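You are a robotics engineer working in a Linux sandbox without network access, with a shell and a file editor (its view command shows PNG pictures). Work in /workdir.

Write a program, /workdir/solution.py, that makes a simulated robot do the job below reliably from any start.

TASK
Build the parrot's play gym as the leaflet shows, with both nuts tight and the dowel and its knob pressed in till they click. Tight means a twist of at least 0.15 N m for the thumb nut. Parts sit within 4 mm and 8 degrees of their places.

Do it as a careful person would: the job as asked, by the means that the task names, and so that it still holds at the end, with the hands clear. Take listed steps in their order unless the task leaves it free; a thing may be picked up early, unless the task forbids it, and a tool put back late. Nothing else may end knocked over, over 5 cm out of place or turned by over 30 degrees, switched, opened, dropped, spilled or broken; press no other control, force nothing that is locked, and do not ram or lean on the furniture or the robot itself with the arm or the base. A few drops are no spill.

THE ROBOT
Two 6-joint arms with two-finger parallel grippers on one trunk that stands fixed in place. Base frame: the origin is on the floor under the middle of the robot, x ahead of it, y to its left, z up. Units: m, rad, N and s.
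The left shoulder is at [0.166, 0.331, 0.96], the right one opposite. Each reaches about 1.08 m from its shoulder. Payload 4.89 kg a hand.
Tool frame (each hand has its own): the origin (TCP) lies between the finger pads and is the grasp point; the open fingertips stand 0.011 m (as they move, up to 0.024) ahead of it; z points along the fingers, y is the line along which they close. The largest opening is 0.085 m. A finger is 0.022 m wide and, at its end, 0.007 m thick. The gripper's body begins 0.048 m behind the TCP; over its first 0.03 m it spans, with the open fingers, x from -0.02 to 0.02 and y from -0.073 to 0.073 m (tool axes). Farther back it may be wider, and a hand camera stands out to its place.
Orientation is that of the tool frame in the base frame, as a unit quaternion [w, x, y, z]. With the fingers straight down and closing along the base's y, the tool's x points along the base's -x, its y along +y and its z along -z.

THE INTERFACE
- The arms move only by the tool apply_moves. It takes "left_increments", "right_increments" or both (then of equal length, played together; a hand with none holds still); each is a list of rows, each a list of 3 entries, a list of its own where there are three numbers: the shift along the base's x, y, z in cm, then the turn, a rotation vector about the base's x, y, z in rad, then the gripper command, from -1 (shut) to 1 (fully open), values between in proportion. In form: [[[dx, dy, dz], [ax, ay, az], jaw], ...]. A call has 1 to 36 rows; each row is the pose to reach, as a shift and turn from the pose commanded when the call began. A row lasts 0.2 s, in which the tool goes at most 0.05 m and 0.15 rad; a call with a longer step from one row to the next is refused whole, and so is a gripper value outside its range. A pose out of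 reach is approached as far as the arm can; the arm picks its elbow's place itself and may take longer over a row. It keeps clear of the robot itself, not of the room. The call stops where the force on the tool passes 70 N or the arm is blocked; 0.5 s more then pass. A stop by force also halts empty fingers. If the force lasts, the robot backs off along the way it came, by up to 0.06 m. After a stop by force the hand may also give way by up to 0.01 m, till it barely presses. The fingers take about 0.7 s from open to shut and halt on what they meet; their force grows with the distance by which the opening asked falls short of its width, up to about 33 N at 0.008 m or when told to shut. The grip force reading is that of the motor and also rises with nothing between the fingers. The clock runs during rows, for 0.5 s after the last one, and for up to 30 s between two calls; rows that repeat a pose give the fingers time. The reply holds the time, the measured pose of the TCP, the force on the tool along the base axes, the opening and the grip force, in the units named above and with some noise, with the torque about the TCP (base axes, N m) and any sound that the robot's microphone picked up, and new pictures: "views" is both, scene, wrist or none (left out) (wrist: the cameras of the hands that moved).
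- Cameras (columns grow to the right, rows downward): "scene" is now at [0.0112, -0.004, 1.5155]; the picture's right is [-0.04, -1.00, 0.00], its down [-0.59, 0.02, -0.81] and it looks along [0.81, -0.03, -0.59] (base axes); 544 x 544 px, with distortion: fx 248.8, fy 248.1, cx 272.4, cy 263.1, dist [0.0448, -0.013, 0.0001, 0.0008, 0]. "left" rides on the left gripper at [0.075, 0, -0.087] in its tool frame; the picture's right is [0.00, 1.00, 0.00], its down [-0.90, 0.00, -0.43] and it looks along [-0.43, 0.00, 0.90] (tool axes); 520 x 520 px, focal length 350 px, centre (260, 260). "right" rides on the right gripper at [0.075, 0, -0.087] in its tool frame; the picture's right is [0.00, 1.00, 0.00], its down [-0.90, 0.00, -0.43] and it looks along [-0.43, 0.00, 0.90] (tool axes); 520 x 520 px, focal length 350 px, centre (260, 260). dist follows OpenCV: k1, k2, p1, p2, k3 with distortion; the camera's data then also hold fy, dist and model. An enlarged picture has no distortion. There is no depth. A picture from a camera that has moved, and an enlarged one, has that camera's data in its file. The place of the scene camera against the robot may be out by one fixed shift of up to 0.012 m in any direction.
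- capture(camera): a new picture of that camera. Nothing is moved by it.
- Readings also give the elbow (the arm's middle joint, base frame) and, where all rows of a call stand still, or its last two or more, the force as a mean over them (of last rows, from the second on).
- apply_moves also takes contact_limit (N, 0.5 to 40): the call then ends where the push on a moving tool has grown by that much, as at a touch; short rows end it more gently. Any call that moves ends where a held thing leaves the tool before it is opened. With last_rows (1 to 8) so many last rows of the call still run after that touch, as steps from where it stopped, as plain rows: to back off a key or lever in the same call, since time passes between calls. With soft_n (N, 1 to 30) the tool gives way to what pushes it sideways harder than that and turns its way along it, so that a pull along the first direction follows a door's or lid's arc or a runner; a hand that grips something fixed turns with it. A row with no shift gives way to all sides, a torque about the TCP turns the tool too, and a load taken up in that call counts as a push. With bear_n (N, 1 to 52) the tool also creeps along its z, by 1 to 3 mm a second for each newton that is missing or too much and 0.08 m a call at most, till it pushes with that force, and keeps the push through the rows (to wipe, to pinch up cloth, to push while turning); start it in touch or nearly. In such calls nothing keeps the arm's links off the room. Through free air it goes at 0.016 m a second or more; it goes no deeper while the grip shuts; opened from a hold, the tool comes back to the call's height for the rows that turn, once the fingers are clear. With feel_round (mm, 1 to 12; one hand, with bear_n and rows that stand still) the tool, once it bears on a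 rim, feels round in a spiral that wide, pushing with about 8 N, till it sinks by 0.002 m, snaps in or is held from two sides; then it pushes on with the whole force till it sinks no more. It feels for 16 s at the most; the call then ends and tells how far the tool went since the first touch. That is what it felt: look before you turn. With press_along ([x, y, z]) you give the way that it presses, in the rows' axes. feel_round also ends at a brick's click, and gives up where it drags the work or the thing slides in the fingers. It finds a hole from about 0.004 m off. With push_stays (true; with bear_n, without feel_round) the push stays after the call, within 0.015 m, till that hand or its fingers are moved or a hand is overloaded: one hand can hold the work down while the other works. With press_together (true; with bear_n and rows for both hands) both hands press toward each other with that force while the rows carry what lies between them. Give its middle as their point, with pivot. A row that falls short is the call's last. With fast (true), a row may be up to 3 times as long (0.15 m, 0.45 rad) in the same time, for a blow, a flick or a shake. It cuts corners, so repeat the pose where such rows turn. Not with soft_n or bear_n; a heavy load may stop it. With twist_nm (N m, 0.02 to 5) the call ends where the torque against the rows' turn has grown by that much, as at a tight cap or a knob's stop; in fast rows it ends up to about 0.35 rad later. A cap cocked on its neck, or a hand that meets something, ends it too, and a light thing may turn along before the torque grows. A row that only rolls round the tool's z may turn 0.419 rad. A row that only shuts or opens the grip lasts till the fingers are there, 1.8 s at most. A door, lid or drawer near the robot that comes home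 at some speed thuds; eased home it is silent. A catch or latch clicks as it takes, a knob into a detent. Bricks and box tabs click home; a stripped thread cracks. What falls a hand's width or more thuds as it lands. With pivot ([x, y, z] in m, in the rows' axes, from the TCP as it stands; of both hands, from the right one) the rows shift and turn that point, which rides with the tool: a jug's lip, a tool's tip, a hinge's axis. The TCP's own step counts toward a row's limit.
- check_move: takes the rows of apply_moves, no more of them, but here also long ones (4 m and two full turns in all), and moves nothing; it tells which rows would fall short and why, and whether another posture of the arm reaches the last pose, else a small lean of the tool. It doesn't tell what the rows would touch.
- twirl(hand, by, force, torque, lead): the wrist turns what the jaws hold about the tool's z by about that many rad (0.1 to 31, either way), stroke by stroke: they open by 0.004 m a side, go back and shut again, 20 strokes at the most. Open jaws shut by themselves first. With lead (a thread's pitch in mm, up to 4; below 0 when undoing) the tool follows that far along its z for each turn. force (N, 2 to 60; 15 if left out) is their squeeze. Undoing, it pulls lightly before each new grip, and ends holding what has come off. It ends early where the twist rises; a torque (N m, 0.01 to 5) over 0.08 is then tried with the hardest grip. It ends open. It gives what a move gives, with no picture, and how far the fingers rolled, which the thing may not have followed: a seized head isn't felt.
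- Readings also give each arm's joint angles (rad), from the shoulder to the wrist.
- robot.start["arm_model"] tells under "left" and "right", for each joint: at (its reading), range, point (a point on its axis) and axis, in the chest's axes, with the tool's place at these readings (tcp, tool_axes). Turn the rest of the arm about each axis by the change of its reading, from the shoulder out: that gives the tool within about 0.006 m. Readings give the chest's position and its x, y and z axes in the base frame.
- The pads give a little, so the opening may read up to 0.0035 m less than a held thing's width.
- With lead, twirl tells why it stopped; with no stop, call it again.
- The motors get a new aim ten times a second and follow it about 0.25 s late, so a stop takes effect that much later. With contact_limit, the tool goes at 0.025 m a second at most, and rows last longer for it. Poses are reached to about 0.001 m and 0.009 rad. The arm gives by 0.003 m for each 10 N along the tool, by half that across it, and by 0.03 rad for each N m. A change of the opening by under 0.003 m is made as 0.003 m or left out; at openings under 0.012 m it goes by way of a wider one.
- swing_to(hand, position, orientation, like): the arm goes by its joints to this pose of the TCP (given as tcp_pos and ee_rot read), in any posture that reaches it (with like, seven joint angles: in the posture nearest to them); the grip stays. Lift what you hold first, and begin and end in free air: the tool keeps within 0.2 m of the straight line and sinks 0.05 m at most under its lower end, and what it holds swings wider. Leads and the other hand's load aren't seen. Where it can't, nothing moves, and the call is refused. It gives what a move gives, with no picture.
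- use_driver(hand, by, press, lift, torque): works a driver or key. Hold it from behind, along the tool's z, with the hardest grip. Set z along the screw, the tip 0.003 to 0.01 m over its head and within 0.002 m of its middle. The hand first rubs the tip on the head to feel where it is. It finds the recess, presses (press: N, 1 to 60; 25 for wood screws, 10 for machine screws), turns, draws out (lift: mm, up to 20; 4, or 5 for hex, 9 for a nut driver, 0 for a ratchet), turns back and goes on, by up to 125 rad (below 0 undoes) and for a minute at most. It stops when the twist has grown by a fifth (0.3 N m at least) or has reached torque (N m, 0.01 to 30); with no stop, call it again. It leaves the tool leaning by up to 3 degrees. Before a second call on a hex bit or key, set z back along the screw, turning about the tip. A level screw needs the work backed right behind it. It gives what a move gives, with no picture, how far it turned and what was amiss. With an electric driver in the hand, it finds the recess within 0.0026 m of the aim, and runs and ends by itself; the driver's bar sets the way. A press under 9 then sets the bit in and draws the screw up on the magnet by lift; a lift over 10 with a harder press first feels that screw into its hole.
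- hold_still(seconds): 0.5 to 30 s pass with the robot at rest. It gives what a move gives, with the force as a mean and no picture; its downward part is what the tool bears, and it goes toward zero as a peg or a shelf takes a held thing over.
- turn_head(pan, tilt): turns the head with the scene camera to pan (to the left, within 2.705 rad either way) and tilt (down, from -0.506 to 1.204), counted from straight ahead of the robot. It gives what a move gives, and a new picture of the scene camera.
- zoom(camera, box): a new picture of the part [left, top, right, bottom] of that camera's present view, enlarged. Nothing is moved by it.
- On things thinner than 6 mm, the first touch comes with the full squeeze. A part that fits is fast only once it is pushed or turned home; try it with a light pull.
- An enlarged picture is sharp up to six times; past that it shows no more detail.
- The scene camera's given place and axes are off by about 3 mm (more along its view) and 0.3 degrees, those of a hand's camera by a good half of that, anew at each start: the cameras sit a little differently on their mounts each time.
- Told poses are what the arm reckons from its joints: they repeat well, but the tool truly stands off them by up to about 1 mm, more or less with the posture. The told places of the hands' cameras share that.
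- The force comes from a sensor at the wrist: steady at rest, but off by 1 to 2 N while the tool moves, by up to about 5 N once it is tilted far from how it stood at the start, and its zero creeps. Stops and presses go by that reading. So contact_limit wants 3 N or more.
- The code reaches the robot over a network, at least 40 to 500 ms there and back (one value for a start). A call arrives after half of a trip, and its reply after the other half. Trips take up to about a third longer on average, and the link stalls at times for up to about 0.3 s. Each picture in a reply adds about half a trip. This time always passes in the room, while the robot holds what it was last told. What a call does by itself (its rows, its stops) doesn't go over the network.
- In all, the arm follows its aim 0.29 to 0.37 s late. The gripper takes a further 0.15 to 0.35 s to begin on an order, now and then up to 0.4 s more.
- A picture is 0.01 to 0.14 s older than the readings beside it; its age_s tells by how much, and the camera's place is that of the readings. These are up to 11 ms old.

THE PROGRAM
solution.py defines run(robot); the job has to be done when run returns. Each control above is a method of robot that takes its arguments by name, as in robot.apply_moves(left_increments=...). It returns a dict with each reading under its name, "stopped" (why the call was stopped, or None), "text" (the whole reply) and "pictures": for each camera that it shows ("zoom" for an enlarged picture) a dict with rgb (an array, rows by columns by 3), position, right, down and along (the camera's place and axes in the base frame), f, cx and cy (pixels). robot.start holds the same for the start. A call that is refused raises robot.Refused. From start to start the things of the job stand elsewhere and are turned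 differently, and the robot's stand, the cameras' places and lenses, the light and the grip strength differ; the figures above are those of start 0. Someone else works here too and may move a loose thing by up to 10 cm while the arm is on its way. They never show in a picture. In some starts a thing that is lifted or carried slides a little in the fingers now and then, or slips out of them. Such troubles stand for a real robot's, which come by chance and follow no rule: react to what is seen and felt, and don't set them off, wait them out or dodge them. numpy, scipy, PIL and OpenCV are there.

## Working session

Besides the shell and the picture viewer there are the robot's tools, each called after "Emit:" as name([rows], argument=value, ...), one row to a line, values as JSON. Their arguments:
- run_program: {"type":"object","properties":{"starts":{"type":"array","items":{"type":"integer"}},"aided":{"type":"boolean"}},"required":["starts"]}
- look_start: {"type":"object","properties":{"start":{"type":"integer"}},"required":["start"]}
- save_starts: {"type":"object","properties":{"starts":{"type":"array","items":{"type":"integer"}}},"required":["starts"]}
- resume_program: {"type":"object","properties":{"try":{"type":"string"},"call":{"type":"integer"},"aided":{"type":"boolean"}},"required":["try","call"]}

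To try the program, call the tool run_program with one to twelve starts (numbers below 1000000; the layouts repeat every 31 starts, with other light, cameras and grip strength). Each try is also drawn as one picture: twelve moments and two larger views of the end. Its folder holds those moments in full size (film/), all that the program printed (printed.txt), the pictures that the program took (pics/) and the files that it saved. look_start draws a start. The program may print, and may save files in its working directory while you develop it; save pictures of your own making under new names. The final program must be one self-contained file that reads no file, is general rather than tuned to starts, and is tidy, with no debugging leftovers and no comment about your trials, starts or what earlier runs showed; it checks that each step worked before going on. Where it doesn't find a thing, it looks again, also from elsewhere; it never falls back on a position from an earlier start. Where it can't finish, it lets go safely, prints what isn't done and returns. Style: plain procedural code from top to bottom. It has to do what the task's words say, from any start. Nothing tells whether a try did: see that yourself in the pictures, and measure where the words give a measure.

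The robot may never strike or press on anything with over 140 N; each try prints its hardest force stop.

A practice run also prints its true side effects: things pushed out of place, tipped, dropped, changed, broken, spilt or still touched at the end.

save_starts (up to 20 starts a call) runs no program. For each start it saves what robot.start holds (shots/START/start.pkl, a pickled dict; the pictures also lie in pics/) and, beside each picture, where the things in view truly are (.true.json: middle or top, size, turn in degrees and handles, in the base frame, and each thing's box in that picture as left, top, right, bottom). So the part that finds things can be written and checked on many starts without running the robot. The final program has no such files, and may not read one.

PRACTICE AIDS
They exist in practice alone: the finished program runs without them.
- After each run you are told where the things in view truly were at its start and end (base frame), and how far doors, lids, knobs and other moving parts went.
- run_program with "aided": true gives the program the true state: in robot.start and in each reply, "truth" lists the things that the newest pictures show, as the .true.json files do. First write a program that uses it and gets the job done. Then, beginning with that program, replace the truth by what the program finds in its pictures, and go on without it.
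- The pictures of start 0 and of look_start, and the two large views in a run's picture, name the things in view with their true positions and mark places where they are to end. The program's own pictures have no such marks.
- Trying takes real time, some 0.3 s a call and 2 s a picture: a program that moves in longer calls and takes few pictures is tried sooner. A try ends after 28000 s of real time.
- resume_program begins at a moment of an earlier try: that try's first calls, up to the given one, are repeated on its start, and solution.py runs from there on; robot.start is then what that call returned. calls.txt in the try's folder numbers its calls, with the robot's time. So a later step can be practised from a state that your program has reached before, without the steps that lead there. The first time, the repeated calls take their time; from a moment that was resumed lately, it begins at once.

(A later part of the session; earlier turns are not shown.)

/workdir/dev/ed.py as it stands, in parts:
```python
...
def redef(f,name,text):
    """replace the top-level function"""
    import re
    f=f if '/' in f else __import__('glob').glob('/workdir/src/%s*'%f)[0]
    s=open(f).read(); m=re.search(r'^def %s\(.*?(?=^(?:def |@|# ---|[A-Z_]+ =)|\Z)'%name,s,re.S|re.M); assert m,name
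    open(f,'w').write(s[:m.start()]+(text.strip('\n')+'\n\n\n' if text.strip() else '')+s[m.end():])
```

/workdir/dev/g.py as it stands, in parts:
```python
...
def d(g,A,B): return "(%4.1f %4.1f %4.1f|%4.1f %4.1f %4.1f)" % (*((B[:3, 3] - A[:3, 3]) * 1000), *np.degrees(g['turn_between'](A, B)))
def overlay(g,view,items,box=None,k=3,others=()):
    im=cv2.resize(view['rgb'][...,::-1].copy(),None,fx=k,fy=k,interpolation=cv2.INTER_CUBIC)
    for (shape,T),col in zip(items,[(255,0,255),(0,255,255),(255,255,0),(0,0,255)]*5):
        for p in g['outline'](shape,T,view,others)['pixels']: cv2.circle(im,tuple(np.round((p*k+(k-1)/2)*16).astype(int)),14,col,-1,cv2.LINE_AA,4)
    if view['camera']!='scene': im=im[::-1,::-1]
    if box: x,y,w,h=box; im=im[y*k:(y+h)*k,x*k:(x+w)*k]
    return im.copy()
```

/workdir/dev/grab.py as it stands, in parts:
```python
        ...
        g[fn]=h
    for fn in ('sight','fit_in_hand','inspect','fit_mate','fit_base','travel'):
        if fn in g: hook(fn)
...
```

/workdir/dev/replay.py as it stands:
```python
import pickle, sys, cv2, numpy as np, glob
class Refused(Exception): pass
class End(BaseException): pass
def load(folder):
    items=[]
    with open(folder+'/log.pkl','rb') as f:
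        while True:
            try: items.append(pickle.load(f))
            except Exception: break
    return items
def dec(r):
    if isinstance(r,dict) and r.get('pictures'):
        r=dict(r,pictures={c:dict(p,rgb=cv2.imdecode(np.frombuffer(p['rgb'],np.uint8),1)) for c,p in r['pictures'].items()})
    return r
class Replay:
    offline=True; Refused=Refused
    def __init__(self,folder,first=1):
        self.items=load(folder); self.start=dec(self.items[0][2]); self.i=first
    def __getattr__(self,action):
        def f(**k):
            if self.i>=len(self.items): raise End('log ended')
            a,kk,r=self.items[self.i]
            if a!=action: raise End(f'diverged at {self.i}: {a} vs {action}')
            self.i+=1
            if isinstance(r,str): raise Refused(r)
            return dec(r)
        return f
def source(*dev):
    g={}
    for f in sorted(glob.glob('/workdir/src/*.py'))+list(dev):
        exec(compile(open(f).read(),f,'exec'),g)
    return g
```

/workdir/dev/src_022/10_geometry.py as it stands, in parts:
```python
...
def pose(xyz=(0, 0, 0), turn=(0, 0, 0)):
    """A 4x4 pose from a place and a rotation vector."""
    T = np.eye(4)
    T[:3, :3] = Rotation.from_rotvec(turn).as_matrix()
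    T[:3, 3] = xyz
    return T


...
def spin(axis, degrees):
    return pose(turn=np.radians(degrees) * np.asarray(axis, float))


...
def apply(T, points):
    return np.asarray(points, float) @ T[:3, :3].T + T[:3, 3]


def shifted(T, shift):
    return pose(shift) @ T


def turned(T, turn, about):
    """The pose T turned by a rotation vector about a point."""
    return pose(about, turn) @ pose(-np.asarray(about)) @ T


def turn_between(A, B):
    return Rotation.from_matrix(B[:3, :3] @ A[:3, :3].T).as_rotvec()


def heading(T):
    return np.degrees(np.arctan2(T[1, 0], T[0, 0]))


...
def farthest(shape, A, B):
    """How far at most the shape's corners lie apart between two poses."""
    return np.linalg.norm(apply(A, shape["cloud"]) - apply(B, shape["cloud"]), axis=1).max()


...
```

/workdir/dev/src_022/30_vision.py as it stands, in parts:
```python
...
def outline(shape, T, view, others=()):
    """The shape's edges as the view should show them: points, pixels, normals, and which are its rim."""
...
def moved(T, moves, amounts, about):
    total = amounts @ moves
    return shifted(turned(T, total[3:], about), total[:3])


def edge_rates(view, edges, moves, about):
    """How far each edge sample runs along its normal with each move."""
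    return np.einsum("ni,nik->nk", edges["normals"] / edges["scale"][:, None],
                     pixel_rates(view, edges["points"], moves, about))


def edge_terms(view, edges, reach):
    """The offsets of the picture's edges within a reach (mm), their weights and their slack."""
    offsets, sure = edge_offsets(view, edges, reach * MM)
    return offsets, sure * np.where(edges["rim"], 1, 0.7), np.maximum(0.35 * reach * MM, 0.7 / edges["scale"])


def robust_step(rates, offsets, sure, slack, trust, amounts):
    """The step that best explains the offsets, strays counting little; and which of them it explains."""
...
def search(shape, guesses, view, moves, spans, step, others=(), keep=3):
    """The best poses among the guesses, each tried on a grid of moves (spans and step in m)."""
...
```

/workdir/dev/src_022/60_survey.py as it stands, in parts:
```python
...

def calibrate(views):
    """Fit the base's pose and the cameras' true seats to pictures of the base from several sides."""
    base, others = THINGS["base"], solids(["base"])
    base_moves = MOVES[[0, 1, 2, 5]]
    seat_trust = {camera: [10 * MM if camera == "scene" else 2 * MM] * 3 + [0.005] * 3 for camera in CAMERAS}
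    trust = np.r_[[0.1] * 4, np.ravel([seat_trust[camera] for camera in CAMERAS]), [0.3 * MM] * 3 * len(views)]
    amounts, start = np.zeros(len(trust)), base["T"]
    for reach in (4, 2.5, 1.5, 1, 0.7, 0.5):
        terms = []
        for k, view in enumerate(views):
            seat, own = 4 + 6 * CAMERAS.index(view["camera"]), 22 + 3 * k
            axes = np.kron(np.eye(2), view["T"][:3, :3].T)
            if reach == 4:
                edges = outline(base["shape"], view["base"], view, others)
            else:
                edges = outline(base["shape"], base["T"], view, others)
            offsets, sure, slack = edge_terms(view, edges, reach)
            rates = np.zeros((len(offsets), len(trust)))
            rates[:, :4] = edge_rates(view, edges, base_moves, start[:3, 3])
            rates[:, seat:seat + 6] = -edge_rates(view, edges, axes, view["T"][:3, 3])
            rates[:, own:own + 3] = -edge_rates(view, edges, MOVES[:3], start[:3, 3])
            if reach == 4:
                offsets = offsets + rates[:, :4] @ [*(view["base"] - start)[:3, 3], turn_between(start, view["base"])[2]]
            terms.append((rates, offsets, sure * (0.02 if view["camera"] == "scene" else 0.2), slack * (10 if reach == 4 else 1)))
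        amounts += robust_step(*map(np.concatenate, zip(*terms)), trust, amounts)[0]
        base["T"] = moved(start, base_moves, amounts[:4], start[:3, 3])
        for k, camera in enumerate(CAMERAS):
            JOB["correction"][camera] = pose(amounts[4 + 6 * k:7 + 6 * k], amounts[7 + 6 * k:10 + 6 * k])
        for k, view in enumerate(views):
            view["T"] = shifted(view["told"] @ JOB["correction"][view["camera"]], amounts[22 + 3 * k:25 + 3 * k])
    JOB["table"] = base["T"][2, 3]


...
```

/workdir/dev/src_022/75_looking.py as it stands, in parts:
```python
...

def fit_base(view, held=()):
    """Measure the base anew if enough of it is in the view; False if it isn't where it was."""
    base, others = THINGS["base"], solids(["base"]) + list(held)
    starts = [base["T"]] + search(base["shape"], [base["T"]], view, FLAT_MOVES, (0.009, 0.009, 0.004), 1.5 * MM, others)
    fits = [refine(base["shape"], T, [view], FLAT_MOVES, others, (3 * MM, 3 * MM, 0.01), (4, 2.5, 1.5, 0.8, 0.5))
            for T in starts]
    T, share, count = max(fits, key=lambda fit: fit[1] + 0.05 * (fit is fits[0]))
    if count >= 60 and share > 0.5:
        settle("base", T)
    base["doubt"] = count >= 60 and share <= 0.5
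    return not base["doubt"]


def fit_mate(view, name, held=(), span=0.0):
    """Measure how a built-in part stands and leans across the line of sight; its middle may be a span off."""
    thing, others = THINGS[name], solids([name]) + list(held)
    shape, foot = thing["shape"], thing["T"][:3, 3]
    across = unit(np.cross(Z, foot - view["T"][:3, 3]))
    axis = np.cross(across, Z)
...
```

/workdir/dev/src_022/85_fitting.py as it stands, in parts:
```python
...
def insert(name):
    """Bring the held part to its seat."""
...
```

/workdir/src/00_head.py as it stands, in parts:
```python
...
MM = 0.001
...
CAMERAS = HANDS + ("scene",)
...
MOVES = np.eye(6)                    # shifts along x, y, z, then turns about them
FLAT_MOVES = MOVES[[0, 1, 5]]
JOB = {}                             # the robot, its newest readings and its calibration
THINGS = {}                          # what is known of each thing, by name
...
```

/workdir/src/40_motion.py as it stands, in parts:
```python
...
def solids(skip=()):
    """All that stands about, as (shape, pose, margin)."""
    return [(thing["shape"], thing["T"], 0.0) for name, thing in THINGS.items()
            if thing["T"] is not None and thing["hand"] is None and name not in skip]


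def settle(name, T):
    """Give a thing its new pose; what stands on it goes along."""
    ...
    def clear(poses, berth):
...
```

```bash
cd /workdir; cat > /tmp/a.py <<'E'
import sys,copy; sys.path.insert(0,'dev')
from g import *
def load_cal(run,g):
    views,things,job,truth=pickle.load(open(f'/tmp/cal_{run}.pkl','rb'))
    g['THINGS'].clear()
    for n,t in things.items():
        t.setdefault('shape',None); t['shape']=t['shape'] or g['shapes']()[t['kind']]; g['THINGS'][n]=t
    g['JOB'].update(job); return views,truth
g=source()
for run in sys.argv[1:]:
    views,truth=load_cal(run,g); TH=g['THINGS']
    g['calibrate'](views); B=TH['base']['T']; print(run,B[:3,3]*1000,g['heading'](B),truth and truth[0]['centre'])
    for v in views:
        corr=v['T'][:3,3]-(v['told']@g['JOB']['correction'][v['camera']])[:3,3]
        T,s,c=g['refine'](TH['base']['shape'],B,[v],g['MOVES'],g['solids'](['base']),reaches=(1.5,1,0.7,0.5))
        T2,s2,c=g['refine'](TH['base']['shape'],B,[v],g['MOVES'][:1],g['solids'](['base']),[1e-6],reaches=(0.5,))
        print(v['camera'].ljust(6),'own',corr*1000,'first',d(g,B,v['base']),'free',d(g,B,T),round(s,2),round(s2,2),c)
    if run=='024_start13':
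        ims=[overlay(g,v,[(TH['base']['shape'],B)],k=1,others=g['solids'](['base'])) for v in views[1:]]
        ims+=[ims[0]*0]*(8-len(ims)); cv2.imwrite('dev/a.png',np.vstack([np.hstack(ims[:4]),np.hstack(ims[4:])]))
E
OMP_NUM_THREADS=1 python /tmp/a.py 024_start13 024_start10 022_start15
```

```text
024_start13 [854.26  79.82 739.57] 1.4767283417805508 [0.855, 0.081, 0.752]
scene  own [-0.  0.  0.] first (-5.9 -3.0  0.4| 0.0  0.0  0.5) free ( 0.8  0.1 -0.8| 0.1 -0.1  0.4) 0.82 0.81 872
right  own [ 0.39  0.26 -0.07] first (-1.6  2.4  0.1| 0.0  0.0  0.4) free (-0.1 -0.1  0.3|-0.1  0.2  0.0) 0.95 0.95 684
right  own [-0.21  0.1  -0.11] first ( 1.2  0.6  1.3| 0.0  0.0  0.6) free ( 0.1  0.1 -0.2|-0.2  0.1 -0.0) 0.89 0.9 549
right  own [0.58 0.17 0.15] first (-1.1 -2.4 -0.9| 0.0  0.0  0.4) free (-0.3 -0.1 -0.8|-0.6  0.3  0.0) 0.95 0.85 502
right  own [ 0.3  -0.04  0.15] first ( 0.5  2.3  0.4| 0.0  0.0  0.4) free (-0.1 -0.0  0.1| 0.0  0.2 -0.0) 0.97 0.98 508
left   own [-0.01 -0.13 -0.11] first ( 0.4  1.7  0.8| 0.0  0.0  0.5) free ( 0.0  0.0 -0.1|-0.1 -0.2 -0.0) 0.97 0.96 679
left   own [-0.05 -0.05  0.15] first ( 0.7  0.8 -0.7| 0.0  0.0  0.6) free ( 0.4  0.2 -0.5| 0.1 -0.1  0.1) 0.79 0.8 539
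left   own [-0.55 -0.08 -0.11] first ( 1.2 -0.2  1.0| 0.0  0.0  0.6) free ( 0.1  0.0  0.0|-0.1 -0.3  0.0) 0.94 0.94 487
left   own [-0.45 -0.24 -0.06] first ( 0.2  1.7  0.6| 0.0  0.0  0.5) free ( 0.3  0.1 -0.3| 0.0 -0.2  0.0) 0.98 0.96 485
024_start10 [836.63  64.6  740.56] -1.7322981133337103 [0.836, 0.065, 0.752]
scene  own [-0. -0.  0.] first ( 4.7  6.5 -0.6| 0.0  0.0 -0.2) free ( 0.7  0.1 -0.6|-0.0 -0.2 -0.1) 0.86 0.86 870
right  own [ 0.06 -0.06 -0.03] first ( 0.1 -0.2  1.7| 0.0  0.0 -0.2) free (-0.0  0.0 -0.0| 0.0 -0.1 -0.0) 0.89 0.89 654
right  own [-0.09  0.07  0.06] first ( 0.0 -0.2  1.6| 0.0  0.0 -0.2) free ( 0.1 -0.1 -0.2|-0.0 -0.1 -0.0) 0.8 0.8 568
right  own [-0.31 -0.18 -0.16] first ( 0.4 -0.5  2.1| 0.0  0.0 -0.2) free ( 0.0  0.0  0.1| 0.1 -0.2 -0.0) 0.93 0.93 489
right  own [-0.28  0.06 -0.08] first ( 0.1 -0.4  1.7| 0.0  0.0 -0.2) free ( 0.1  0.0 -0.1|-0.0 -0.1 -0.0) 0.98 0.97 466
left   own [-0.05  0.1   0.02] first (-2.5  0.7 -1.2| 0.0  0.0 -0.1) free (-0.0 -0.1 -0.1|-0.0 -0.1  0.0) 0.96 0.96 683
left   own [0.1  0.17 0.18] first (-0.5 -2.5 -1.9| 0.0  0.0 -0.1) free ( 0.4  0.0 -0.2|-0.0  0.1  0.0) 0.76 0.91 532
left   own [ 0.32 -0.18 -0.08] first ( 2.1 -0.7 -0.4| 0.0  0.0 -0.1) free (-0.1  0.1  0.2|-0.2 -0.1 -0.0) 0.91 0.88 492
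left   own [0.24 0.02 0.09] first (-2.6 -1.1 -1.6| 0.0  0.0 -0.1) free (-0.1 -0.0  0.0|-0.1  0.0 -0.0) 0.99 0.99 454
022_start15 [854.67  50.05 740.28] 0.044821385097955406 [0.855, 0.05, 0.752]
scene  own [ 0.01  0.   -0.  ] first (-8.9 -1.2 -0.3| 0.0  0.0  0.0) free (-0.6 -0.0  0.5| 0.1 -0.0  0.1) 0.81 0.8 871
right  own [-0.02 -0.14  0.01] first (-1.6  0.5 -1.9| 0.0  0.0 -0.1) free ( 0.0  0.0 -0.0| 0.0 -0.0 -0.0) 0.87 0.88 649
right  own [-0.08 -0.22 -0.09] first ( 0.7  1.9 -1.6| 0.0  0.0 -0.1) free ( 0.1  0.1 -0.1|-0.0 -0.1 -0.0) 0.81 0.79 552
right  own [-0.04 -0.35 -0.06] first ( 1.8  0.6 -1.8| 0.0  0.0 -0.1) free (-0.0  0.2 -0.0|-0.1 -0.1 -0.0) 0.94 0.92 480
right  own [-0.19  0.01 -0.  ] first (-0.4  1.5 -1.7| 0.0  0.0 -0.1) free ( 0.1 -0.0 -0.0| 0.0  0.0 -0.0) 0.96 0.94 505
left   own [-0.16  0.19 -0.27] first (-0.7 -1.7 -4.8| 0.0  0.0 -0.2) free ( 0.0 -0.0  0.1|-0.0 -0.0  0.0) 0.94 0.94 673
left   own [0.2  0.3  0.33] first ( 2.9 -0.8 -6.0| 0.0  0.0 -0.2) free (-0.1 -0.2  0.1|-0.1  0.1 -0.0) 0.78 0.78 537
left   own [ 0.26  0.02 -0.03] first ( 0.7 -0.8 -4.7| 0.0  0.0 -0.2) free (-0.1 -0.0  0.1|-0.2 -0.1 -0.0) 0.91 0.89 486
left   own [0.01 0.18 0.11] first ( 1.2 -2.9 -4.9| 0.0  0.0 -0.2) free ( 0.1 -0.1  0.0|-0.1  0.2 -0.1) 0.97 0.96 509
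```

```bash
cd /workdir; awk '/^\[60[4-9]|^\[6[1-4][0-9]|^\[68[3-9]|^\[69[0-9]|^\[7[0-4][0-9]/' runs/024_start13/trace.txt | grep -e "bear 8" | cut -c1-130; sed -n 1,69p src/25_kit.py | cut -c1-170
```

```text
[606 1658s]  bear 8 {} d(0.1 0.0 -0.1 | 0.2 -0.1 -0.0) F[-2.5  0.2  7.5] T[ 0.09 -0.25 -0.11] o31.9 short 111.4
[611 1666s]  bear 8 {} d(0.5 0.0 0.0 | 0.3 -0.1 0.1) F[-2.9  0.1  8.9] T[ 0.06 -0.23 -0.14] o31.9 short 111.4
[615 1673s]  bear 8 {} d(-0.1 -0.1 -0.7 | 0.2 -0.2 -0.0) F[-3.2  0.   6.5] T[ 0.08 -0.2  -0.12] o31.9 short 109.6
[620 1682s]  bear 8 {} d(0.4 0.3 0.0 | -0.1 0.1 0.0) F[-2.6 -0.8  9. ] T[ 0.13 -0.23 -0.12] o31.9 short 111.0
[624 1688s]  bear 8 {} d(0.2 0.0 -0.1 | 0.2 -0.1 -0.0) F[-2.5  0.2  7.6] T[ 0.1  -0.25 -0.13] o31.9 short 111.3
[628 1695s]  bear 8 {} d(0.1 0.0 -0.1 | 0.2 -0.1 -0.0) F[-2.6  0.   7.5] T[ 0.12 -0.21 -0.12] o31.9 short 111.2
[632 1702s]  bear 8 {} d(-0.2 0.0 -0.1 | -0.1 0.4 0.1) F[-2.3 -0.2  7.1] T[ 0.14 -0.19 -0.09] o31.9 short 111.1
[637 1711s]  bear 8 {} d(0.1 -0.1 -0.1 | 0.2 0.0 -0.1) F[-2.8  0.1  7.6] T[ 0.1  -0.2  -0.17] o31.9 short 111.1
[641 1718s]  bear 8 {} d(0.0 -0.1 0.0 | 0.1 -0.1 0.1) F[-2.5 -0.2  9.1] T[ 0.1  -0.16 -0.12] o31.9 short 111.2
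[645 1725s]  bear 8 {} d(0.0 0.0 0.0 | 0.1 -0.1 -0.0) F[-2.3  0.1  8.8] T[ 0.05 -0.13 -0.11] o31.9 short 111.2
[649 1732s]  bear 8 {} d(-0.7 0.9 -5.4 | 0.0 0.0 0.0) F[-2.1 -0.6 -0.1] T[ 0.07 -0.24 -0.12] o31.9 short 104.6
[685 1814s]  bear 8 {} d(-0.5 0.3 -0.2 | 0.1 -0.3 0.0) F[ 0.1 -1.3  7.9] T[ 0.27 -0.16  0.12] o35.3 short 95.6
[690 1822s]  bear 8 {} d(0.0 0.4 -0.2 | 0.2 -0.1 0.0) F[-0.7 -0.3  7.1] T[ 0.26 -0.15  0.09] o35.3 short 95.3
[695 1830s]  bear 8 {} d(-0.1 0.1 -0.1 | 0.1 -0.5 0.0) F[ 0.3 -0.3  7.3] T[ 0.27 -0.09  0.11] o35.3 short 95.5
[700 1838s]  bear 8 {} d(-0.4 0.5 -0.1 | 0.1 -0.5 0.0) F[ 0.2 -1.   7.2] T[ 0.19 -0.16  0.07] o35.3 short 95.1
[705 1846s]  bear 8 {} d(0.2 0.7 -0.3 | 0.1 -0.4 0.0) F[-1.  -0.9  7.3] T[ 0.2  -0.17  0.08] o35.3 short 95.1
[710 1854s]  bear 8 {} d(-0.1 0.1 -0.2 | 0.2 -0.5 0.0) F[ 0.  -0.4  7.1] T[ 0.33 -0.2   0.09] o35.3 short 95.2
[715 1862s]  bear 8 {} d(-0.3 0.8 -0.3 | 0.1 -0.5 -0.1) F[-0.3 -1.1  8.4] T[ 0.23 -0.16  0.06] o35.3 short 94.8
[719 1869s]  bear 8 {} d(-0.2 0.3 -0.1 | -0.2 -0.3 -0.0) F[ 0.6 -1.4  7.3] T[ 0.31 -0.16  0.09] o35.3 short 94.7
[724 1877s]  bear 8 {} d(-0.1 0.1 -0.1 | 0.1 -0.3 0.0) F[-0.5 -1.8  7.6] T[ 0.23 -0.1   0.1 ] o35.3 short 94.7
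[729 1885s]  bear 8 {} d(0.1 0.1 -0.1 | 0.0 -0.3 -0.0) F[-0.7 -1.7  7.7] T[ 0.16 -0.12  0.07] o35.3 short 94.8
[733 1892s]  bear 8 {} d(0.4 0.2 -0.1 | 0.0 -0.3 -0.0) F[-0.7 -1.8  7.2] T[ 0.18 -0.1   0.08] o35.3 short 94.9
[738 1900s]  bear 8 {} d(-0.2 0.4 -0.5 | 0.1 -0.4 0.0) F[-1.5 -1.8  7.3] T[ 0.19 -0.09  0.09] o35.3 short 92.3
def kind(turns, pinches=(), lying=(), area=600, tinted=0.7, flip=None):
    """What a kind of part has besides its shape.

    turns: how many turns about z leave it the same; flip: the height (mm) about which it can be turned over as well;
    pinches: (point, closing axis, width, extra cost); lying: the ways it can rest other than upright, each with the
    turn that repeats it; area: what it covers from above (mm2); tinted: the share of it that shows its colour."""
    return dict(turns=np.array([spin(Z, 360 * k / turns) for k in range(turns)]), pinches=pinches,
                flips=[np.eye(4)] + ([] if flip is None else [pose(2 * flip * MM * Z) @ spin(X, 180)]),
                rests=[(np.eye(4), 0 if turns == ROUND else 360 / turns), *lying], area=area, tinted=tinted)


def bar_pinches(places, rolls, z, width):
    return [((0, y, z), np.array([np.cos(roll), 0, s * np.sin(roll)]), width, abs(y) / 80 + roll)
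            for y in places for roll in np.radians(rolls) for s in ((1, -1) if roll else (1,))]


def pinches_at(heights, closing, width):
    """Pinches across a small part: the first is the best, the others are for when it has fallen awkwardly."""
    return [((0, 0, z), closing, width, 1.5 * (z != heights[0])) for z in heights]


ROUND = 24
ON_SIDE, ON_EDGE, UPSIDE_DOWN = (spin(Y, 90), 360), (spin(Y, 90), 180), (spin(X, 180), 0)
KINDS = {
    "base": kind(1, area=64000),
    "rack": kind(1, area=30000),
    "post": kind(4, [((0, 0, z), Y, 22, z / 300) for z in (60, 80, 100, 120, 138)], [ON_SIDE], 3000),
    "perch": kind(2, bar_pinches((0, -60, 60), (0, 7, 13, 22, 32, 73), 9, 18), [ON_EDGE], 5500, flip=9),
    "nut": kind(ROUND, pinches_at((10, 5, 15), Y, 28), [UPSIDE_DOWN, ON_SIDE], tinted=0.4),
    "side": kind(1, [((x, 0, z), s * Y, 12, abs(x) / 100) for s in (1, -1)
                     for x, z in ((48, 95), (16, 70), (0, 45), (-16, 43), (32, 80))]
                 + [((48, y, 107), s * X, 32, 3) for s in (1, -1) for y in (3, -3)],
                 [(spin(X, 90), 360), (spin(X, -90), 360)], 1500),
    "rung": kind(2, bar_pinches((0,), (0, 7, 13, 22), 0, 14), area=1800),
    "dowel": kind(ROUND, [((0, 0, z), Y, 10, z / 25) for z in (15, 22, 35, 55, 80, 105)], [(spin(Y, 93), 360)], 900),
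    "block": kind(4, pinches_at((9, 15), Y, 31.8) + [((0, 0, 9), unit(X + Y), 43.6, 4)], [ON_EDGE], 1000, flip=9),
    "hexagon": kind(6, pinches_at((9, 15), X, 34.3) + [((0, 0, 9), Y, 39.6, 3)], [ON_EDGE], 1000, flip=9),
    "wheel": kind(ROUND, pinches_at((9, 15), Y, 38), [ON_EDGE], 1000, flip=8),
    "knob": kind(ROUND, pinches_at((9, 16), Y, 24), [ON_SIDE], 450),
    "cup": kind(ROUND, [((0, 0, 35), Y, 49.8, 0), ((0, 0, 6), Y, 43.8, 2)], [UPSIDE_DOWN, (spin(Y, 85), 360)], 1900, 0.25),
}
STOPS = {"nut": 5.5, "dowel": 8, "knob": 1.5}    # how far over its seat a part stops before it is turned or pressed


def leaflet_steps():
    """The parts in the leaflet's order.

    Each has a name, kind, colour, seat over the base's top (mm), the parts that it goes onto,
    and how far (mm) it slides from the first touch to its seat."""
    posts, sides = ("left post", "right post"), ("left ladder side", "right ladder side")
    slot_x, slot_y = np.mean(LADDER_SLOTS, 0)
    stack = (("blue", "block", 6.5), ("orange", "wheel", 24.5), ("purple", "hexagon", 40.5), ("yellow", "wheel", 58.5),
             ("red", "block", 74.5), ("green", "knob", 105))
    return [
        *[(name, "post", "wood", (*hole, 0), (), 16) for name, hole in zip(posts[::-1], POST_HOLES[::-1])],
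        ("perch", "perch", "wood", (POST_HOLES[0][0], 0, 150), posts, 26),
        *[(f"{side} nut", "nut", "white", (*hole, 168), (post,), 8) for side, hole, post in zip(HANDS, POST_HOLES, posts)],
        *[(name, "side", "wood", (*slot, 0), (), 12) for name, slot in zip(sides, LADDER_SLOTS)],
        *[(f"{colour} rung", "rung", colour, (slot_x + x, slot_y, z + 7), sides, 20)
          for colour, (x, z) in zip(("red", "yellow", "green", "blue"), NOTCHES)],
        ("dowel", "dowel", "wood", (*DOWEL_HOLE, 0), (), 15),
        *[(f"{colour} {piece}", piece, colour, (*DOWEL_HOLE, z), ("dowel",), 119 - z) for colour, piece, z in stack],
        *[(f"{row} cup", "cup", "steel", (*hole, -9), (), 9) for row, hole in zip(("back", "front"), CUP_HOLES)],
    ]


ORDER = [step[0] for step in leaflet_steps()]
```

```bash
cd /workdir; cp -r src dev/src_024; cat dev/ed.py; sed -n 1,75p src/10_geometry.py | grep -n "def " ; grep -n "def farthest" -A4 src/*.py; grep -n "def turned" -A4 src/*.py; grep -n "def turn_between" -A3 src/*.py; cat dev/trace.py | head -60
```

```text
def sub(f,a,b):
    f=f if '/' in f else __import__('glob').glob('/workdir/src/%s*'%f)[0]
    s=open(f).read(); assert s.count(a)==1,(f,s.count(a),a); open(f,'w').write(s.replace(a,b))
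def redef(f,name,text):
    """replace the top-level function"""
    import re
    f=f if '/' in f else __import__('glob').glob('/workdir/src/%s*'%f)[0]
    s=open(f).read(); m=re.search(r'^def %s\(.*?(?=^(?:def |@|# ---|[A-Z_]+ =)|\Z)'%name,s,re.S|re.M); assert m,name
    open(f,'w').write(s[:m.start()]+(text.strip('\n')+'\n\n\n' if text.strip() else '')+s[m.end():])
3:def in_mm(length):
7:def unit(v):
12:def pose(xyz=(0, 0, 0), turn=(0, 0, 0)):
20:def frame(x, y, z, origin):
24:def spin(axis, degrees):
28:def inverse(T):
35:def apply(T, points):
39:def shifted(T, shift):
43:def turned(T, turn, about):
48:def turn_between(A, B):
52:def heading(T):
56:def lean(T):
60:def farthest(shape, A, B):
65:def box(x, y, z):
69:def lathe(profile, sides=32):
75:def rod_y(radius, y):
src/10_geometry.py:60:def farthest(shape, A, B):
src/10_geometry.py-61-    """How far at most the shape's corners lie apart between two poses."""
src/10_geometry.py-62-    return np.linalg.norm(apply(A, shape["cloud"]) - apply(B, shape["cloud"]), axis=1).max()
src/10_geometry.py-63-
src/10_geometry.py-64-
src/10_geometry.py:43:def turned(T, turn, about):
src/10_geometry.py-44-    """The pose T turned by a rotation vector about a point."""
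src/10_geometry.py-45-    return pose(about, turn) @ pose(-np.asarray(about)) @ T
src/10_geometry.py-46-
src/10_geometry.py-47-
src/10_geometry.py:48:def turn_between(A, B):
src/10_geometry.py-49-    return Rotation.from_matrix(B[:3, :3] @ A[:3, :3].T).as_rotvec()
src/10_geometry.py-50-
src/10_geometry.py-51-
import json as _js
_CFG = _js.load(open("/workdir/dev/cfg.json")) if "_CFG" not in globals() else _CFG
_LOG = None
def _say(*a):
    global _LOG
    line = "[%d %.0fs] " % (JOB["robot"].n + JOB.get("n0", 0), JOB["reading"]["time_s"]) + " ".join(str(x) for x in a)
    if type(JOB["robot"]._r).__name__ == "Replay":
        print(line); return
    if _LOG is None:
        _LOG = open("trace.txt", "w"); open("cfg_used.json", "w").write(_js.dumps(_CFG))
    _LOG.write(line + "\n"); _LOG.flush()
def _d(A, B):
    """B against A: shift mm, turn deg"""
    return "d(%.1f %.1f %.1f | %.1f %.1f %.1f)" % (*((B[:3, 3] - A[:3, 3]) * 1000), *np.degrees(turn_between(A, B)))
def _desc(hand, T):
    f = T[:3, 2]
    return "t%.0f a%.0f %s s%.3f" % (np.degrees(np.arccos(min(1, -f[2]))), np.degrees(np.arctan2(f[1], f[0])), 'over' if T[2, 0] > 0.05 else 'undr', posture(hand, T)['stretch'])
def _wrap(name, after, before=None):
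    if name not in globals(): return
    f = globals()[name]
    def g(*a, **k):
        s = before(*a, **k) if before else None
        try:
            r = f(*a, **k)
        except Mishap as e:
            if not getattr(e, "told", False):
                e.told = True; _say("MISHAP in", name, e)
            raise
        if after: after(r, s, *a, **k)
        return r
    globals()[name] = g
def _save(tag):
    if type(JOB["robot"]._r).__name__ == "Replay": return
    _os.makedirs("ck", exist_ok=True)
    _pk.dump((THINGS, {k: v for k, v in JOB.items() if k not in ("robot", "reading")}, JOB["robot"].n), open("ck/%d.pkl" % (JOB["robot"].n + JOB.get("n0", 0)), "wb"))
    _say("== checkpoint", tag)
def _plan(p, s, name, *a, **k):
    _say("plan", name, None if p is None else "%s c%.1f %s -> %s %s grip %s (%.0fs)" % (p["hand"], p["cost"], _desc(p["hand"], p["take"]), _desc(p["hand"], p["leave"]), "" if p["final"] else "STAGE" + _p(p["target"]["T"]), ((inverse(p["target"]["T"]) @ p["leave"])[:3, 3] * 1000).round(), _tm.process_time() - s))
_wrap("plan_move", lambda p, s, *a, **k: JOB.get("quiet") or _plan(p, s, *a, **k), lambda *a, **k: _tm.process_time())
_wrap("fetch_early", lambda p, s, name: JOB.pop("quiet"), lambda name: JOB.update(quiet=True))
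_wrap("take", None, lambda name, plan: JOB.get("quiet") and _plan(plan, _tm.process_time(), "EARLY " + name))
_wrap("plan_askew", lambda p, s, name: _say("plan ASKEW", name, p and p["source"]["gap"]))
_wrap("see_top", lambda r, s, name: _say(" top off", name, (1000 * r).round(1)))
_wrap("has_moved", lambda r, s, name, tiles: r and _say(" has moved", name, _true(name)))
_wrap("thread_on", lambda r, s, hand, name: _say(" threaded", r, "calls", JOB["robot"].n - s, _force(hand), "short %.1f of %.1f" % (1000 * short_of_seat(name), 1000 * THINGS[name]["entry"])), lambda *a: JOB["robot"].n)
_wrap("sight", lambda r, s, view, name: _say(" sight", name, r, _d(s, THINGS[name]["T"]), _true(name)), lambda view, name: THINGS[name]["T"])
_NM = {'base': 'play gym base', 'post': 'perch post', 'perch': 'long perch', 'side': 'ladder side', 'cup': 'feed cup', 'nut': 'thumb nut'}
def _true(name):
    """believed less true (aided tries)"""
    t = THINGS[name]
    if not JOB.get("truth") or t["T"] is None: return ""
    c = [u for u in JOB["truth"] if u["name"] == _NM.get(t["kind"]) or (t["kind"] not in _NM and (t["colour"] in u["name"] or t["kind"] in ("dowel", "knob")) and (t["kind"] in u["name"] or t["kind"] == "hexagon"))]
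    if not c: return "true?"
    m = apply(t["T"], t["shape"]["middle"])
    u = min(c, key=lambda u: np.linalg.norm(m - u["centre"]))
    return "ERR(%.1f %.1f %.1f t%s)" % (*((m - u["centre"]) * 1000), u["tilt"])
_LAST = {}
_wrap("likeliest", lambda r, s, fits: _LAST.update(fits=fits))
_wrap("likeness", lambda r, s, name, *a, **k: _LAST.setdefault("like", []).append((name, *r)))
_wrap("fit_in_hand", lambda r, s, view, name: _say(" in hand", " ".join("%.2f" % f[1] for f in _LAST["fits"]), _d(s, THINGS[name]["T"]), _true(name)), lambda view, name: view["tool"] @ THINGS[name]["in_hand"])
```

```bash
cd /workdir; cat > /tmp/e.py <<'E'
import sys; sys.path.insert(0,'dev')
from ed import *
redef('30','refine','''
def refine(shape, start, views, moves, others=(), trust=None, reaches=(2.0, 1.2, 0.7, 0.5), guess=None):
    """Slide the shape along the moves, from its start or from a guess, till its edges lie on the pictures'.

    trust gives, for each move, how far (m or rad) the start is expected to be out.
    Returns the pose, the share of its edges that were found, and how many were looked for."""
    T, about = start if guess is None else guess, apply(start, shape["middle"])
    amounts = np.linalg.lstsq(moves.T, np.r_[apply(T, shape["middle"]) - about, turn_between(start, T)], rcond=None)[0]
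    trust = np.full(len(moves), 0.2) if trust is None else np.asarray(trust)
    for reach in reaches:
        outlines = [(view, outline(shape, T, view, others)) for view in views]
        if sum(len(edges["points"]) for _, edges in outlines) < 8:
            return T, 0.0, 0
        terms = [(edge_rates(view, edges, moves, about), *edge_terms(view, edges, reach)) for view, edges in outlines]
        step, hits = robust_step(*map(np.concatenate, zip(*terms)), trust, amounts)
        amounts += step
        T = moved(start, moves, amounts, about)
    return T, hits.mean(), len(hits)
''')
redef('60','calibrate','''
def calibrate(views):
    """Fit the base's pose and the cameras' true seats to pictures of the base from several sides.

    Each arm may stand a little off its told places, and each picture a little off that again."""
    base, others = THINGS["base"], solids(["base"])
    base_moves = MOVES[[0, 1, 2, 5]]
    camera_trust = [[2 * MM] * 3 + [0.003] * 3 + [0.7 * MM] * 3] * 2 + [[10 * MM] * 3 + [0.005] * 3 + [MM] * 3]
    trust = np.r_[[0.1] * 4, np.ravel(camera_trust), [0.3 * MM] * 3 * len(views)]
    amounts, start = np.zeros(len(trust)), base["T"]
    for reach in (4, 2.5, 1.5, 1, 0.7, 0.5):
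        terms = []
        for k, view in enumerate(views):
            first, seat, own = reach == 4, 4 + 9 * CAMERAS.index(view["camera"]), 31 + 3 * k
            edges = outline(base["shape"], view["base"] if first else base["T"], view, others)
            offsets, sure, slack = edge_terms(view, edges, reach)
            rates = np.zeros((len(offsets), len(trust)))
            rates[:, :4] = edge_rates(view, edges, base_moves, start[:3, 3])
            rates[:, seat:seat + 6] = -edge_rates(view, edges, np.kron(np.eye(2), view["T"][:3, :3].T), view["T"][:3, 3])
            rates[:, seat + 6:seat + 9] = rates[:, own:own + 3] = -rates[:, :3]
            if first:
                offsets = offsets + rates[:, :4] @ [*(view["base"] - start)[:3, 3], turn_between(start, view["base"])[2]]
            terms.append((rates, offsets, sure * (0.02 if view["camera"] == "scene" else 0.2), slack * (10 if first else 1)))
        amounts += robust_step(*map(np.concatenate, zip(*terms)), trust, amounts)[0]
        base["T"] = moved(start, base_moves, amounts[:4], start[:3, 3])
        cameras = dict(zip(CAMERAS, amounts[4:31].reshape(3, 3, 3)))
        JOB["correction"] = {camera: pose(shift, turn) for camera, (shift, turn, _) in cameras.items()}
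        for view, own_shift in zip(views, amounts[31:].reshape(-1, 3)):
            view["T"] = shifted(view["told"] @ JOB["correction"][view["camera"]], cameras[view["camera"]][2] + own_shift)
    JOB["table"] = base["T"][2, 3]
''')
redef('75','fit_base','''
def fit_base(view, held=()):
    """Measure the base anew if enough of it is in the view; False if it isn't where it was.

    The view's own errors in height and tilt are fitted along and left out, for at a slant they pass for a shift."""
    base, others, eye = THINGS["base"], solids(["base"]) + list(held), view["T"][:3, 3]
    shape, start = base["shape"], base["T"]
    tilts = [[*np.cross(axis, apply(start, shape["middle"]) - eye), *axis] for axis in (X, Y)]
    guesses = [start] + search(shape, [start], view, FLAT_MOVES, (0.009, 0.009, 0.004), 1.5 * MM, others)
    fits = [refine(shape, start, [view], np.r_[FLAT_MOVES, MOVES[2:3], tilts], others,
                   (2 * MM, 2 * MM, 0.007, 0.7 * MM, 0.003, 0.003), (4, 2.5, 1.5, 0.8, 0.5), guess) for guess in guesses]
    T, share, count = max(fits, key=lambda fit: fit[1] - 20 * farthest(shape, fit[0], start))
    if count >= 60 and share > 0.5:
        T = turned(T, np.cross(T[:3, 2], Z), eye)
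        settle("base", pose([*T[:2, 3], start[2, 3]]) @ spin(Z, heading(T)))
    base["doubt"] = count >= 60 and share <= 0.5
    return not base["doubt"]
''')
E
python /tmp/e.py; sed -n 52,58p src/10_geometry.py
cat > dev/t_base.py <<'E'
"""t_base.py run... : calibrate anew, then follow the base through all the hands' pictures of an aided run"""
import sys,copy,os; sys.path.insert(0,'dev')
from g import *
def source_dir(dd):
    g={}
    for f in sorted(glob.glob(dd+'/*.py')): exec(compile(open(f).read(),f,'exec'),g)
    return g
def load_cal(run,g):
    views,things,job,truth=pickle.load(open(f'/tmp/cal_{run}.pkl','rb'))
    g['THINGS'].clear()
    for n,t in things.items():
        t.setdefault('shape',None); t['shape']=t['shape'] or g['shapes']()[t['kind']]; g['THINGS'][n]=t
    g['JOB'].update(job); return views,truth
for run in sys.argv[2:]:
    it=load('runs/'+run); cks=sorted(int(os.path.basename(f)[:-4]) for f in glob.glob(f'runs/{run}/ck/*.pkl'))
    tr=open(f'runs/{run}/trace.txt').read().splitlines()
    at=sorted({int(l[1:].split()[0]) for l in tr if ' in hand ' in l or ' inspect ' in l})
    for dd in sys.argv[1].split(','):
        g=source_dir(dd); views,_=load_cal(run,g); TH=g['THINGS']; g['calibrate'](views); B=TH['base']['T']
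        print(run,dd,*[np.r_[T[:3,3]*1000,np.degrees(g['turn_between'](np.eye(4),T))] for c,T in g['JOB']['correction'].items() if c!='scene'],'z %.1f'%(1000*B[2,3]))
        errs=[]; ck=None; last=None
        for i in at:
            a,k,r=it[i]
            if a not in('capture','zoom') or k['camera']=='scene': continue
            c=max(c for c in cks if c<=i)
            if c!=ck:
                ck=c; things=pickle.load(open(f'runs/{run}/ck/{c}.pkl','rb'))[0]
                for n,t in things.items():
                    if t['kind'] in g['shapes'](): t['shape']=g['shapes']()[t['kind']]
                old=things['base']['T']; TH.update(things)
                if g['farthest'](TH['base']['shape'],old,B)>0.012: B=g['pose']([*old[:2,3],B[2,3]])@g['spin'](g['Z'],g['heading'](old))
                g['settle']('base',B)
            v=view(g,it,i); held=[(g['make_shape']([g['box']((-25,25),(-20,20),(-10,35))]),v['tool'],0.0)]
            ok=g['fit_base'](v,held); B=TH['base']['T']
            t=[t for t in r.get('truth',[]) if 'base' in t['name']]
            if t and ok: errs.append([i,*(g['apply'](B,TH['base']['shape']['middle'])[:2]-t[0]['centre'][:2])*1000])
        e=np.array(errs); n=np.hypot(e[:,1],e[:,2])
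        print('   n',len(e),'mean',e[:,1:].mean(0),'std',e[:,1:].std(0),'rms %.2f'%np.sqrt((n**2).mean()),'worst',[tuple(x.round(1).tolist()) for x in e[np.argsort(-n)[:4]]],flush=True)
E
(OMP_NUM_THREADS=1 python dev/t_base.py dev/src_024,src 024_start10 022_start4 022_start9 > /tmp/o1.txt 2>&1 &); OMP_NUM_THREADS=1 python dev/t_base.py dev/src_024,src 024_start13 024_start3 022_start15; sleep 20; cat /tmp/o1.txt
```

```text
def heading(T):
    return np.degrees(np.arctan2(T[1, 0], T[0, 0]))


def lean(T):
    return np.degrees(np.arccos(np.clip(T[2, 2], -1, 1)))

024_start13 dev/src_024 [-0.28  1.19  1.    0.09 -0.06  0.54] [-0.21 -3.59 -0.61 -0.25 -0.13  0.39] z 739.6
   n 60 mean [-1.32 -0.82] std [2.67 1.64] rms 3.49 worst [(1040.0, -8.4, -3.4), (1042.0, -8.4, -3.4), (992.0, -8.4, -3.4), (1053.0, -8.0, -2.2)]
024_start13 src [-0.54  1.64  0.34  0.12  0.09  0.13] [-0.85 -3.37 -1.46 -0.22  0.07  0.02] z 740.2
   n 60 mean [-0.63 -0.28] std [1.23 0.73] rms 1.59 worst [(829.0, -4.4, -2.0), (827.0, -3.5, -1.5), (906.0, -2.2, -1.2), (566.0, 2.3, -0.2)]
024_start3 dev/src_024 [-0.33  0.01 -0.21  0.01 -0.05 -0.23] [-0.16  0.03  1.32 -0.05  0.02 -0.29] z 740.2
   n 49 mean [ 0.06 -0.05] std [0.75 0.64] rms 0.99 worst [(41.0, -2.5, -0.3), (43.0, -2.3, -0.3), (840.0, 0.8, 2.2), (859.0, 0.8, 1.8)]
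024_start3 src [-0.15 -0.1  -0.32 -0.01 -0.12 -0.02] [-0.1   0.58  0.55 -0.02 -0.05 -0.07] z 740.7
   n 49 mean [-0.07 -0.21] std [0.67 0.4 ] rms 0.81 worst [(43.0, -2.1, 0.5), (41.0, -1.8, 0.5), (1213.0, 1.3, -0.7), (1215.0, 1.1, -0.6)]
022_start15 dev/src_024 [ 0.94  0.51 -4.98 -0.11  0.03 -0.18] [-1.16  1.04 -1.87  0.09 -0.09 -0.07] z 740.3
024_start10 dev/src_024 [ 2.05  1.8  -0.58  0.03  0.06 -0.11] [-0.31 -1.31  1.73 -0.13  0.09 -0.17] z 740.6
   n 69 mean [ 1.33 -0.77] std [3.28 0.81] rms 3.71 worst [(428.0, 24.7, -0.3), (426.0, 13.6, 2.8), (415.0, 1.6, -2.9), (413.0, 1.2, -3.1)]
024_start10 src [ 2.14  1.42 -0.    0.01 -0.    0.07] [-0.15 -0.97  1.41 -0.1   0.02  0.  ] z 740.4
   n 72 mean [ 0.92 -0.96] std [0.86 0.42] rms 1.64 worst [(768.0, 3.6, -1.4), (428.0, 3.6, -1.1), (719.0, 2.5, -1.6), (806.0, 2.4, -1.2)]
022_start4 dev/src_024 [ 0.74  1.07  0.2   0.14 -0.18  0.26] [ 1.51  0.95 -1.76  0.05 -0.23  0.16] z 740.3
   n 58 mean [-0.32 -0.  ] std [0.51 0.44] rms 0.74 worst [(510.0, -1.6, -0.0), (512.0, -1.4, 0.3), (582.0, -1.3, 0.1), (460.0, -1.2, 0.0)]
022_start4 src [ 0.32  0.89  0.85  0.13 -0.07  0.08] [ 1.26  0.67 -1.36  0.03 -0.13 -0.03] z 739.8
   n 58 mean [ 0.09 -0.15] std [0.8  0.29] rms 0.87 worst [(401.0, 2.7, -1.1), (399.0, 2.5, -0.6), (460.0, 2.1, -0.1), (582.0, -1.4, 0.2)]
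022_start9 dev/src_024 [ 1.3   0.31  0.58  0.03  0.11 -0.18] [ 0.18  1.65 -0.01 -0.03  0.    0.04] z 739.7
Traceback (most recent call last):
  File "/workdir/dev/t_base.py", line 25, in <module>
    c=max(c for c in cks if c<=i)
ValueError: max() iterable argument is emptyTraceback (most recent call last):
  File "/workdir/dev/t_base.py", line 25, in <module>
    c=max(c for c in cks if c<=i)
ValueError: max() iterable argument is empty
```

```bash
cd /workdir; sed -i 's/c=max(c for c in cks if c<=i)/c=max([c for c in cks if c<=i] or cks[:1])/' dev/t_base.py; python - <<'E'
s=open('/workdir/dev/t_base.py').read()
s=s.replace("ok=g['fit_base'](v,held); B=TH['base']['T']","""B0=B; ok=g['fit_base'](v,held); B=TH['base']['T']
            if str(i) in os.environ.get('SHOW','').split(','):
                print(i,d(g,B0,B)); cv2.imwrite(f'/tmp/show_{run}_{i}.png',overlay(g,v,[(TH['base']['shape'],B0),(TH['base']['shape'],B)],k=2,others=g['solids'](['base'])+held))""")
open('/workdir/dev/t_base.py','w').write(s)
E
rm -f /tmp/show_*; (SHOW=399,460 OMP_NUM_THREADS=1 python dev/t_base.py src 022_start4 > /tmp/o1.txt 2>&1; SHOW=768 OMP_NUM_THREADS=1 python dev/t_base.py src 024_start10 >> /tmp/o1.txt 2>&1) & SHOW=827 OMP_NUM_THREADS=1 python dev/t_base.py src 024_start13; wait; cat /tmp/o1.txt; python -c "
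import cv2,glob,numpy as np
f=sorted(glob.glob('/tmp/show_*')); print(f); i=[cv2.resize(cv2.imread(x),(900,900),interpolation=cv2.INTER_AREA) for x in f]
cv2.imwrite('dev/a.png',np.vstack([np.hstack(i[:2]),np.hstack(i[2:4])]))"
```

```text
024_start13 src [-0.54  1.64  0.34  0.12  0.09  0.13] [-0.85 -3.37 -1.46 -0.22  0.07  0.02] z 740.2
827 (-1.6 -0.8  0.0| 0.0  0.0 -0.1)
   n 60 mean [-0.63 -0.28] std [1.23 0.73] rms 1.59 worst [(829.0, -4.4, -2.0), (827.0, -3.5, -1.5), (906.0, -2.2, -1.2), (566.0, 2.3, -0.2)]
022_start4 src [ 0.32  0.89  0.85  0.13 -0.07  0.08] [ 1.26  0.67 -1.36  0.03 -0.13 -0.03] z 739.8
399 ( 2.1 -0.2  0.0| 0.0  0.0 -0.1)
460 ( 2.5  0.1  0.0| 0.0  0.0 -0.0)
   n 58 mean [ 0.09 -0.15] std [0.8  0.29] rms 0.87 worst [(401.0, 2.7, -1.1), (399.0, 2.5, -0.6), (460.0, 2.1, -0.1), (582.0, -1.4, 0.2)]
024_start10 src [ 2.14  1.42 -0.    0.01 -0.    0.07] [-0.15 -0.97  1.41 -0.1   0.02  0.  ] z 740.4
768 ( 2.9 -0.7  0.0| 0.0  0.0 -0.1)
   n 72 mean [ 0.92 -0.96] std [0.86 0.42] rms 1.64 worst [(768.0, 3.6, -1.4), (428.0, 3.6, -1.1), (719.0, 2.5, -1.6), (806.0, 2.4, -1.2)]
['/tmp/show_022_start4_399.png', '/tmp/show_022_start4_460.png', '/tmp/show_024_start10_768.png', '/tmp/show_024_start13_827.png']
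```

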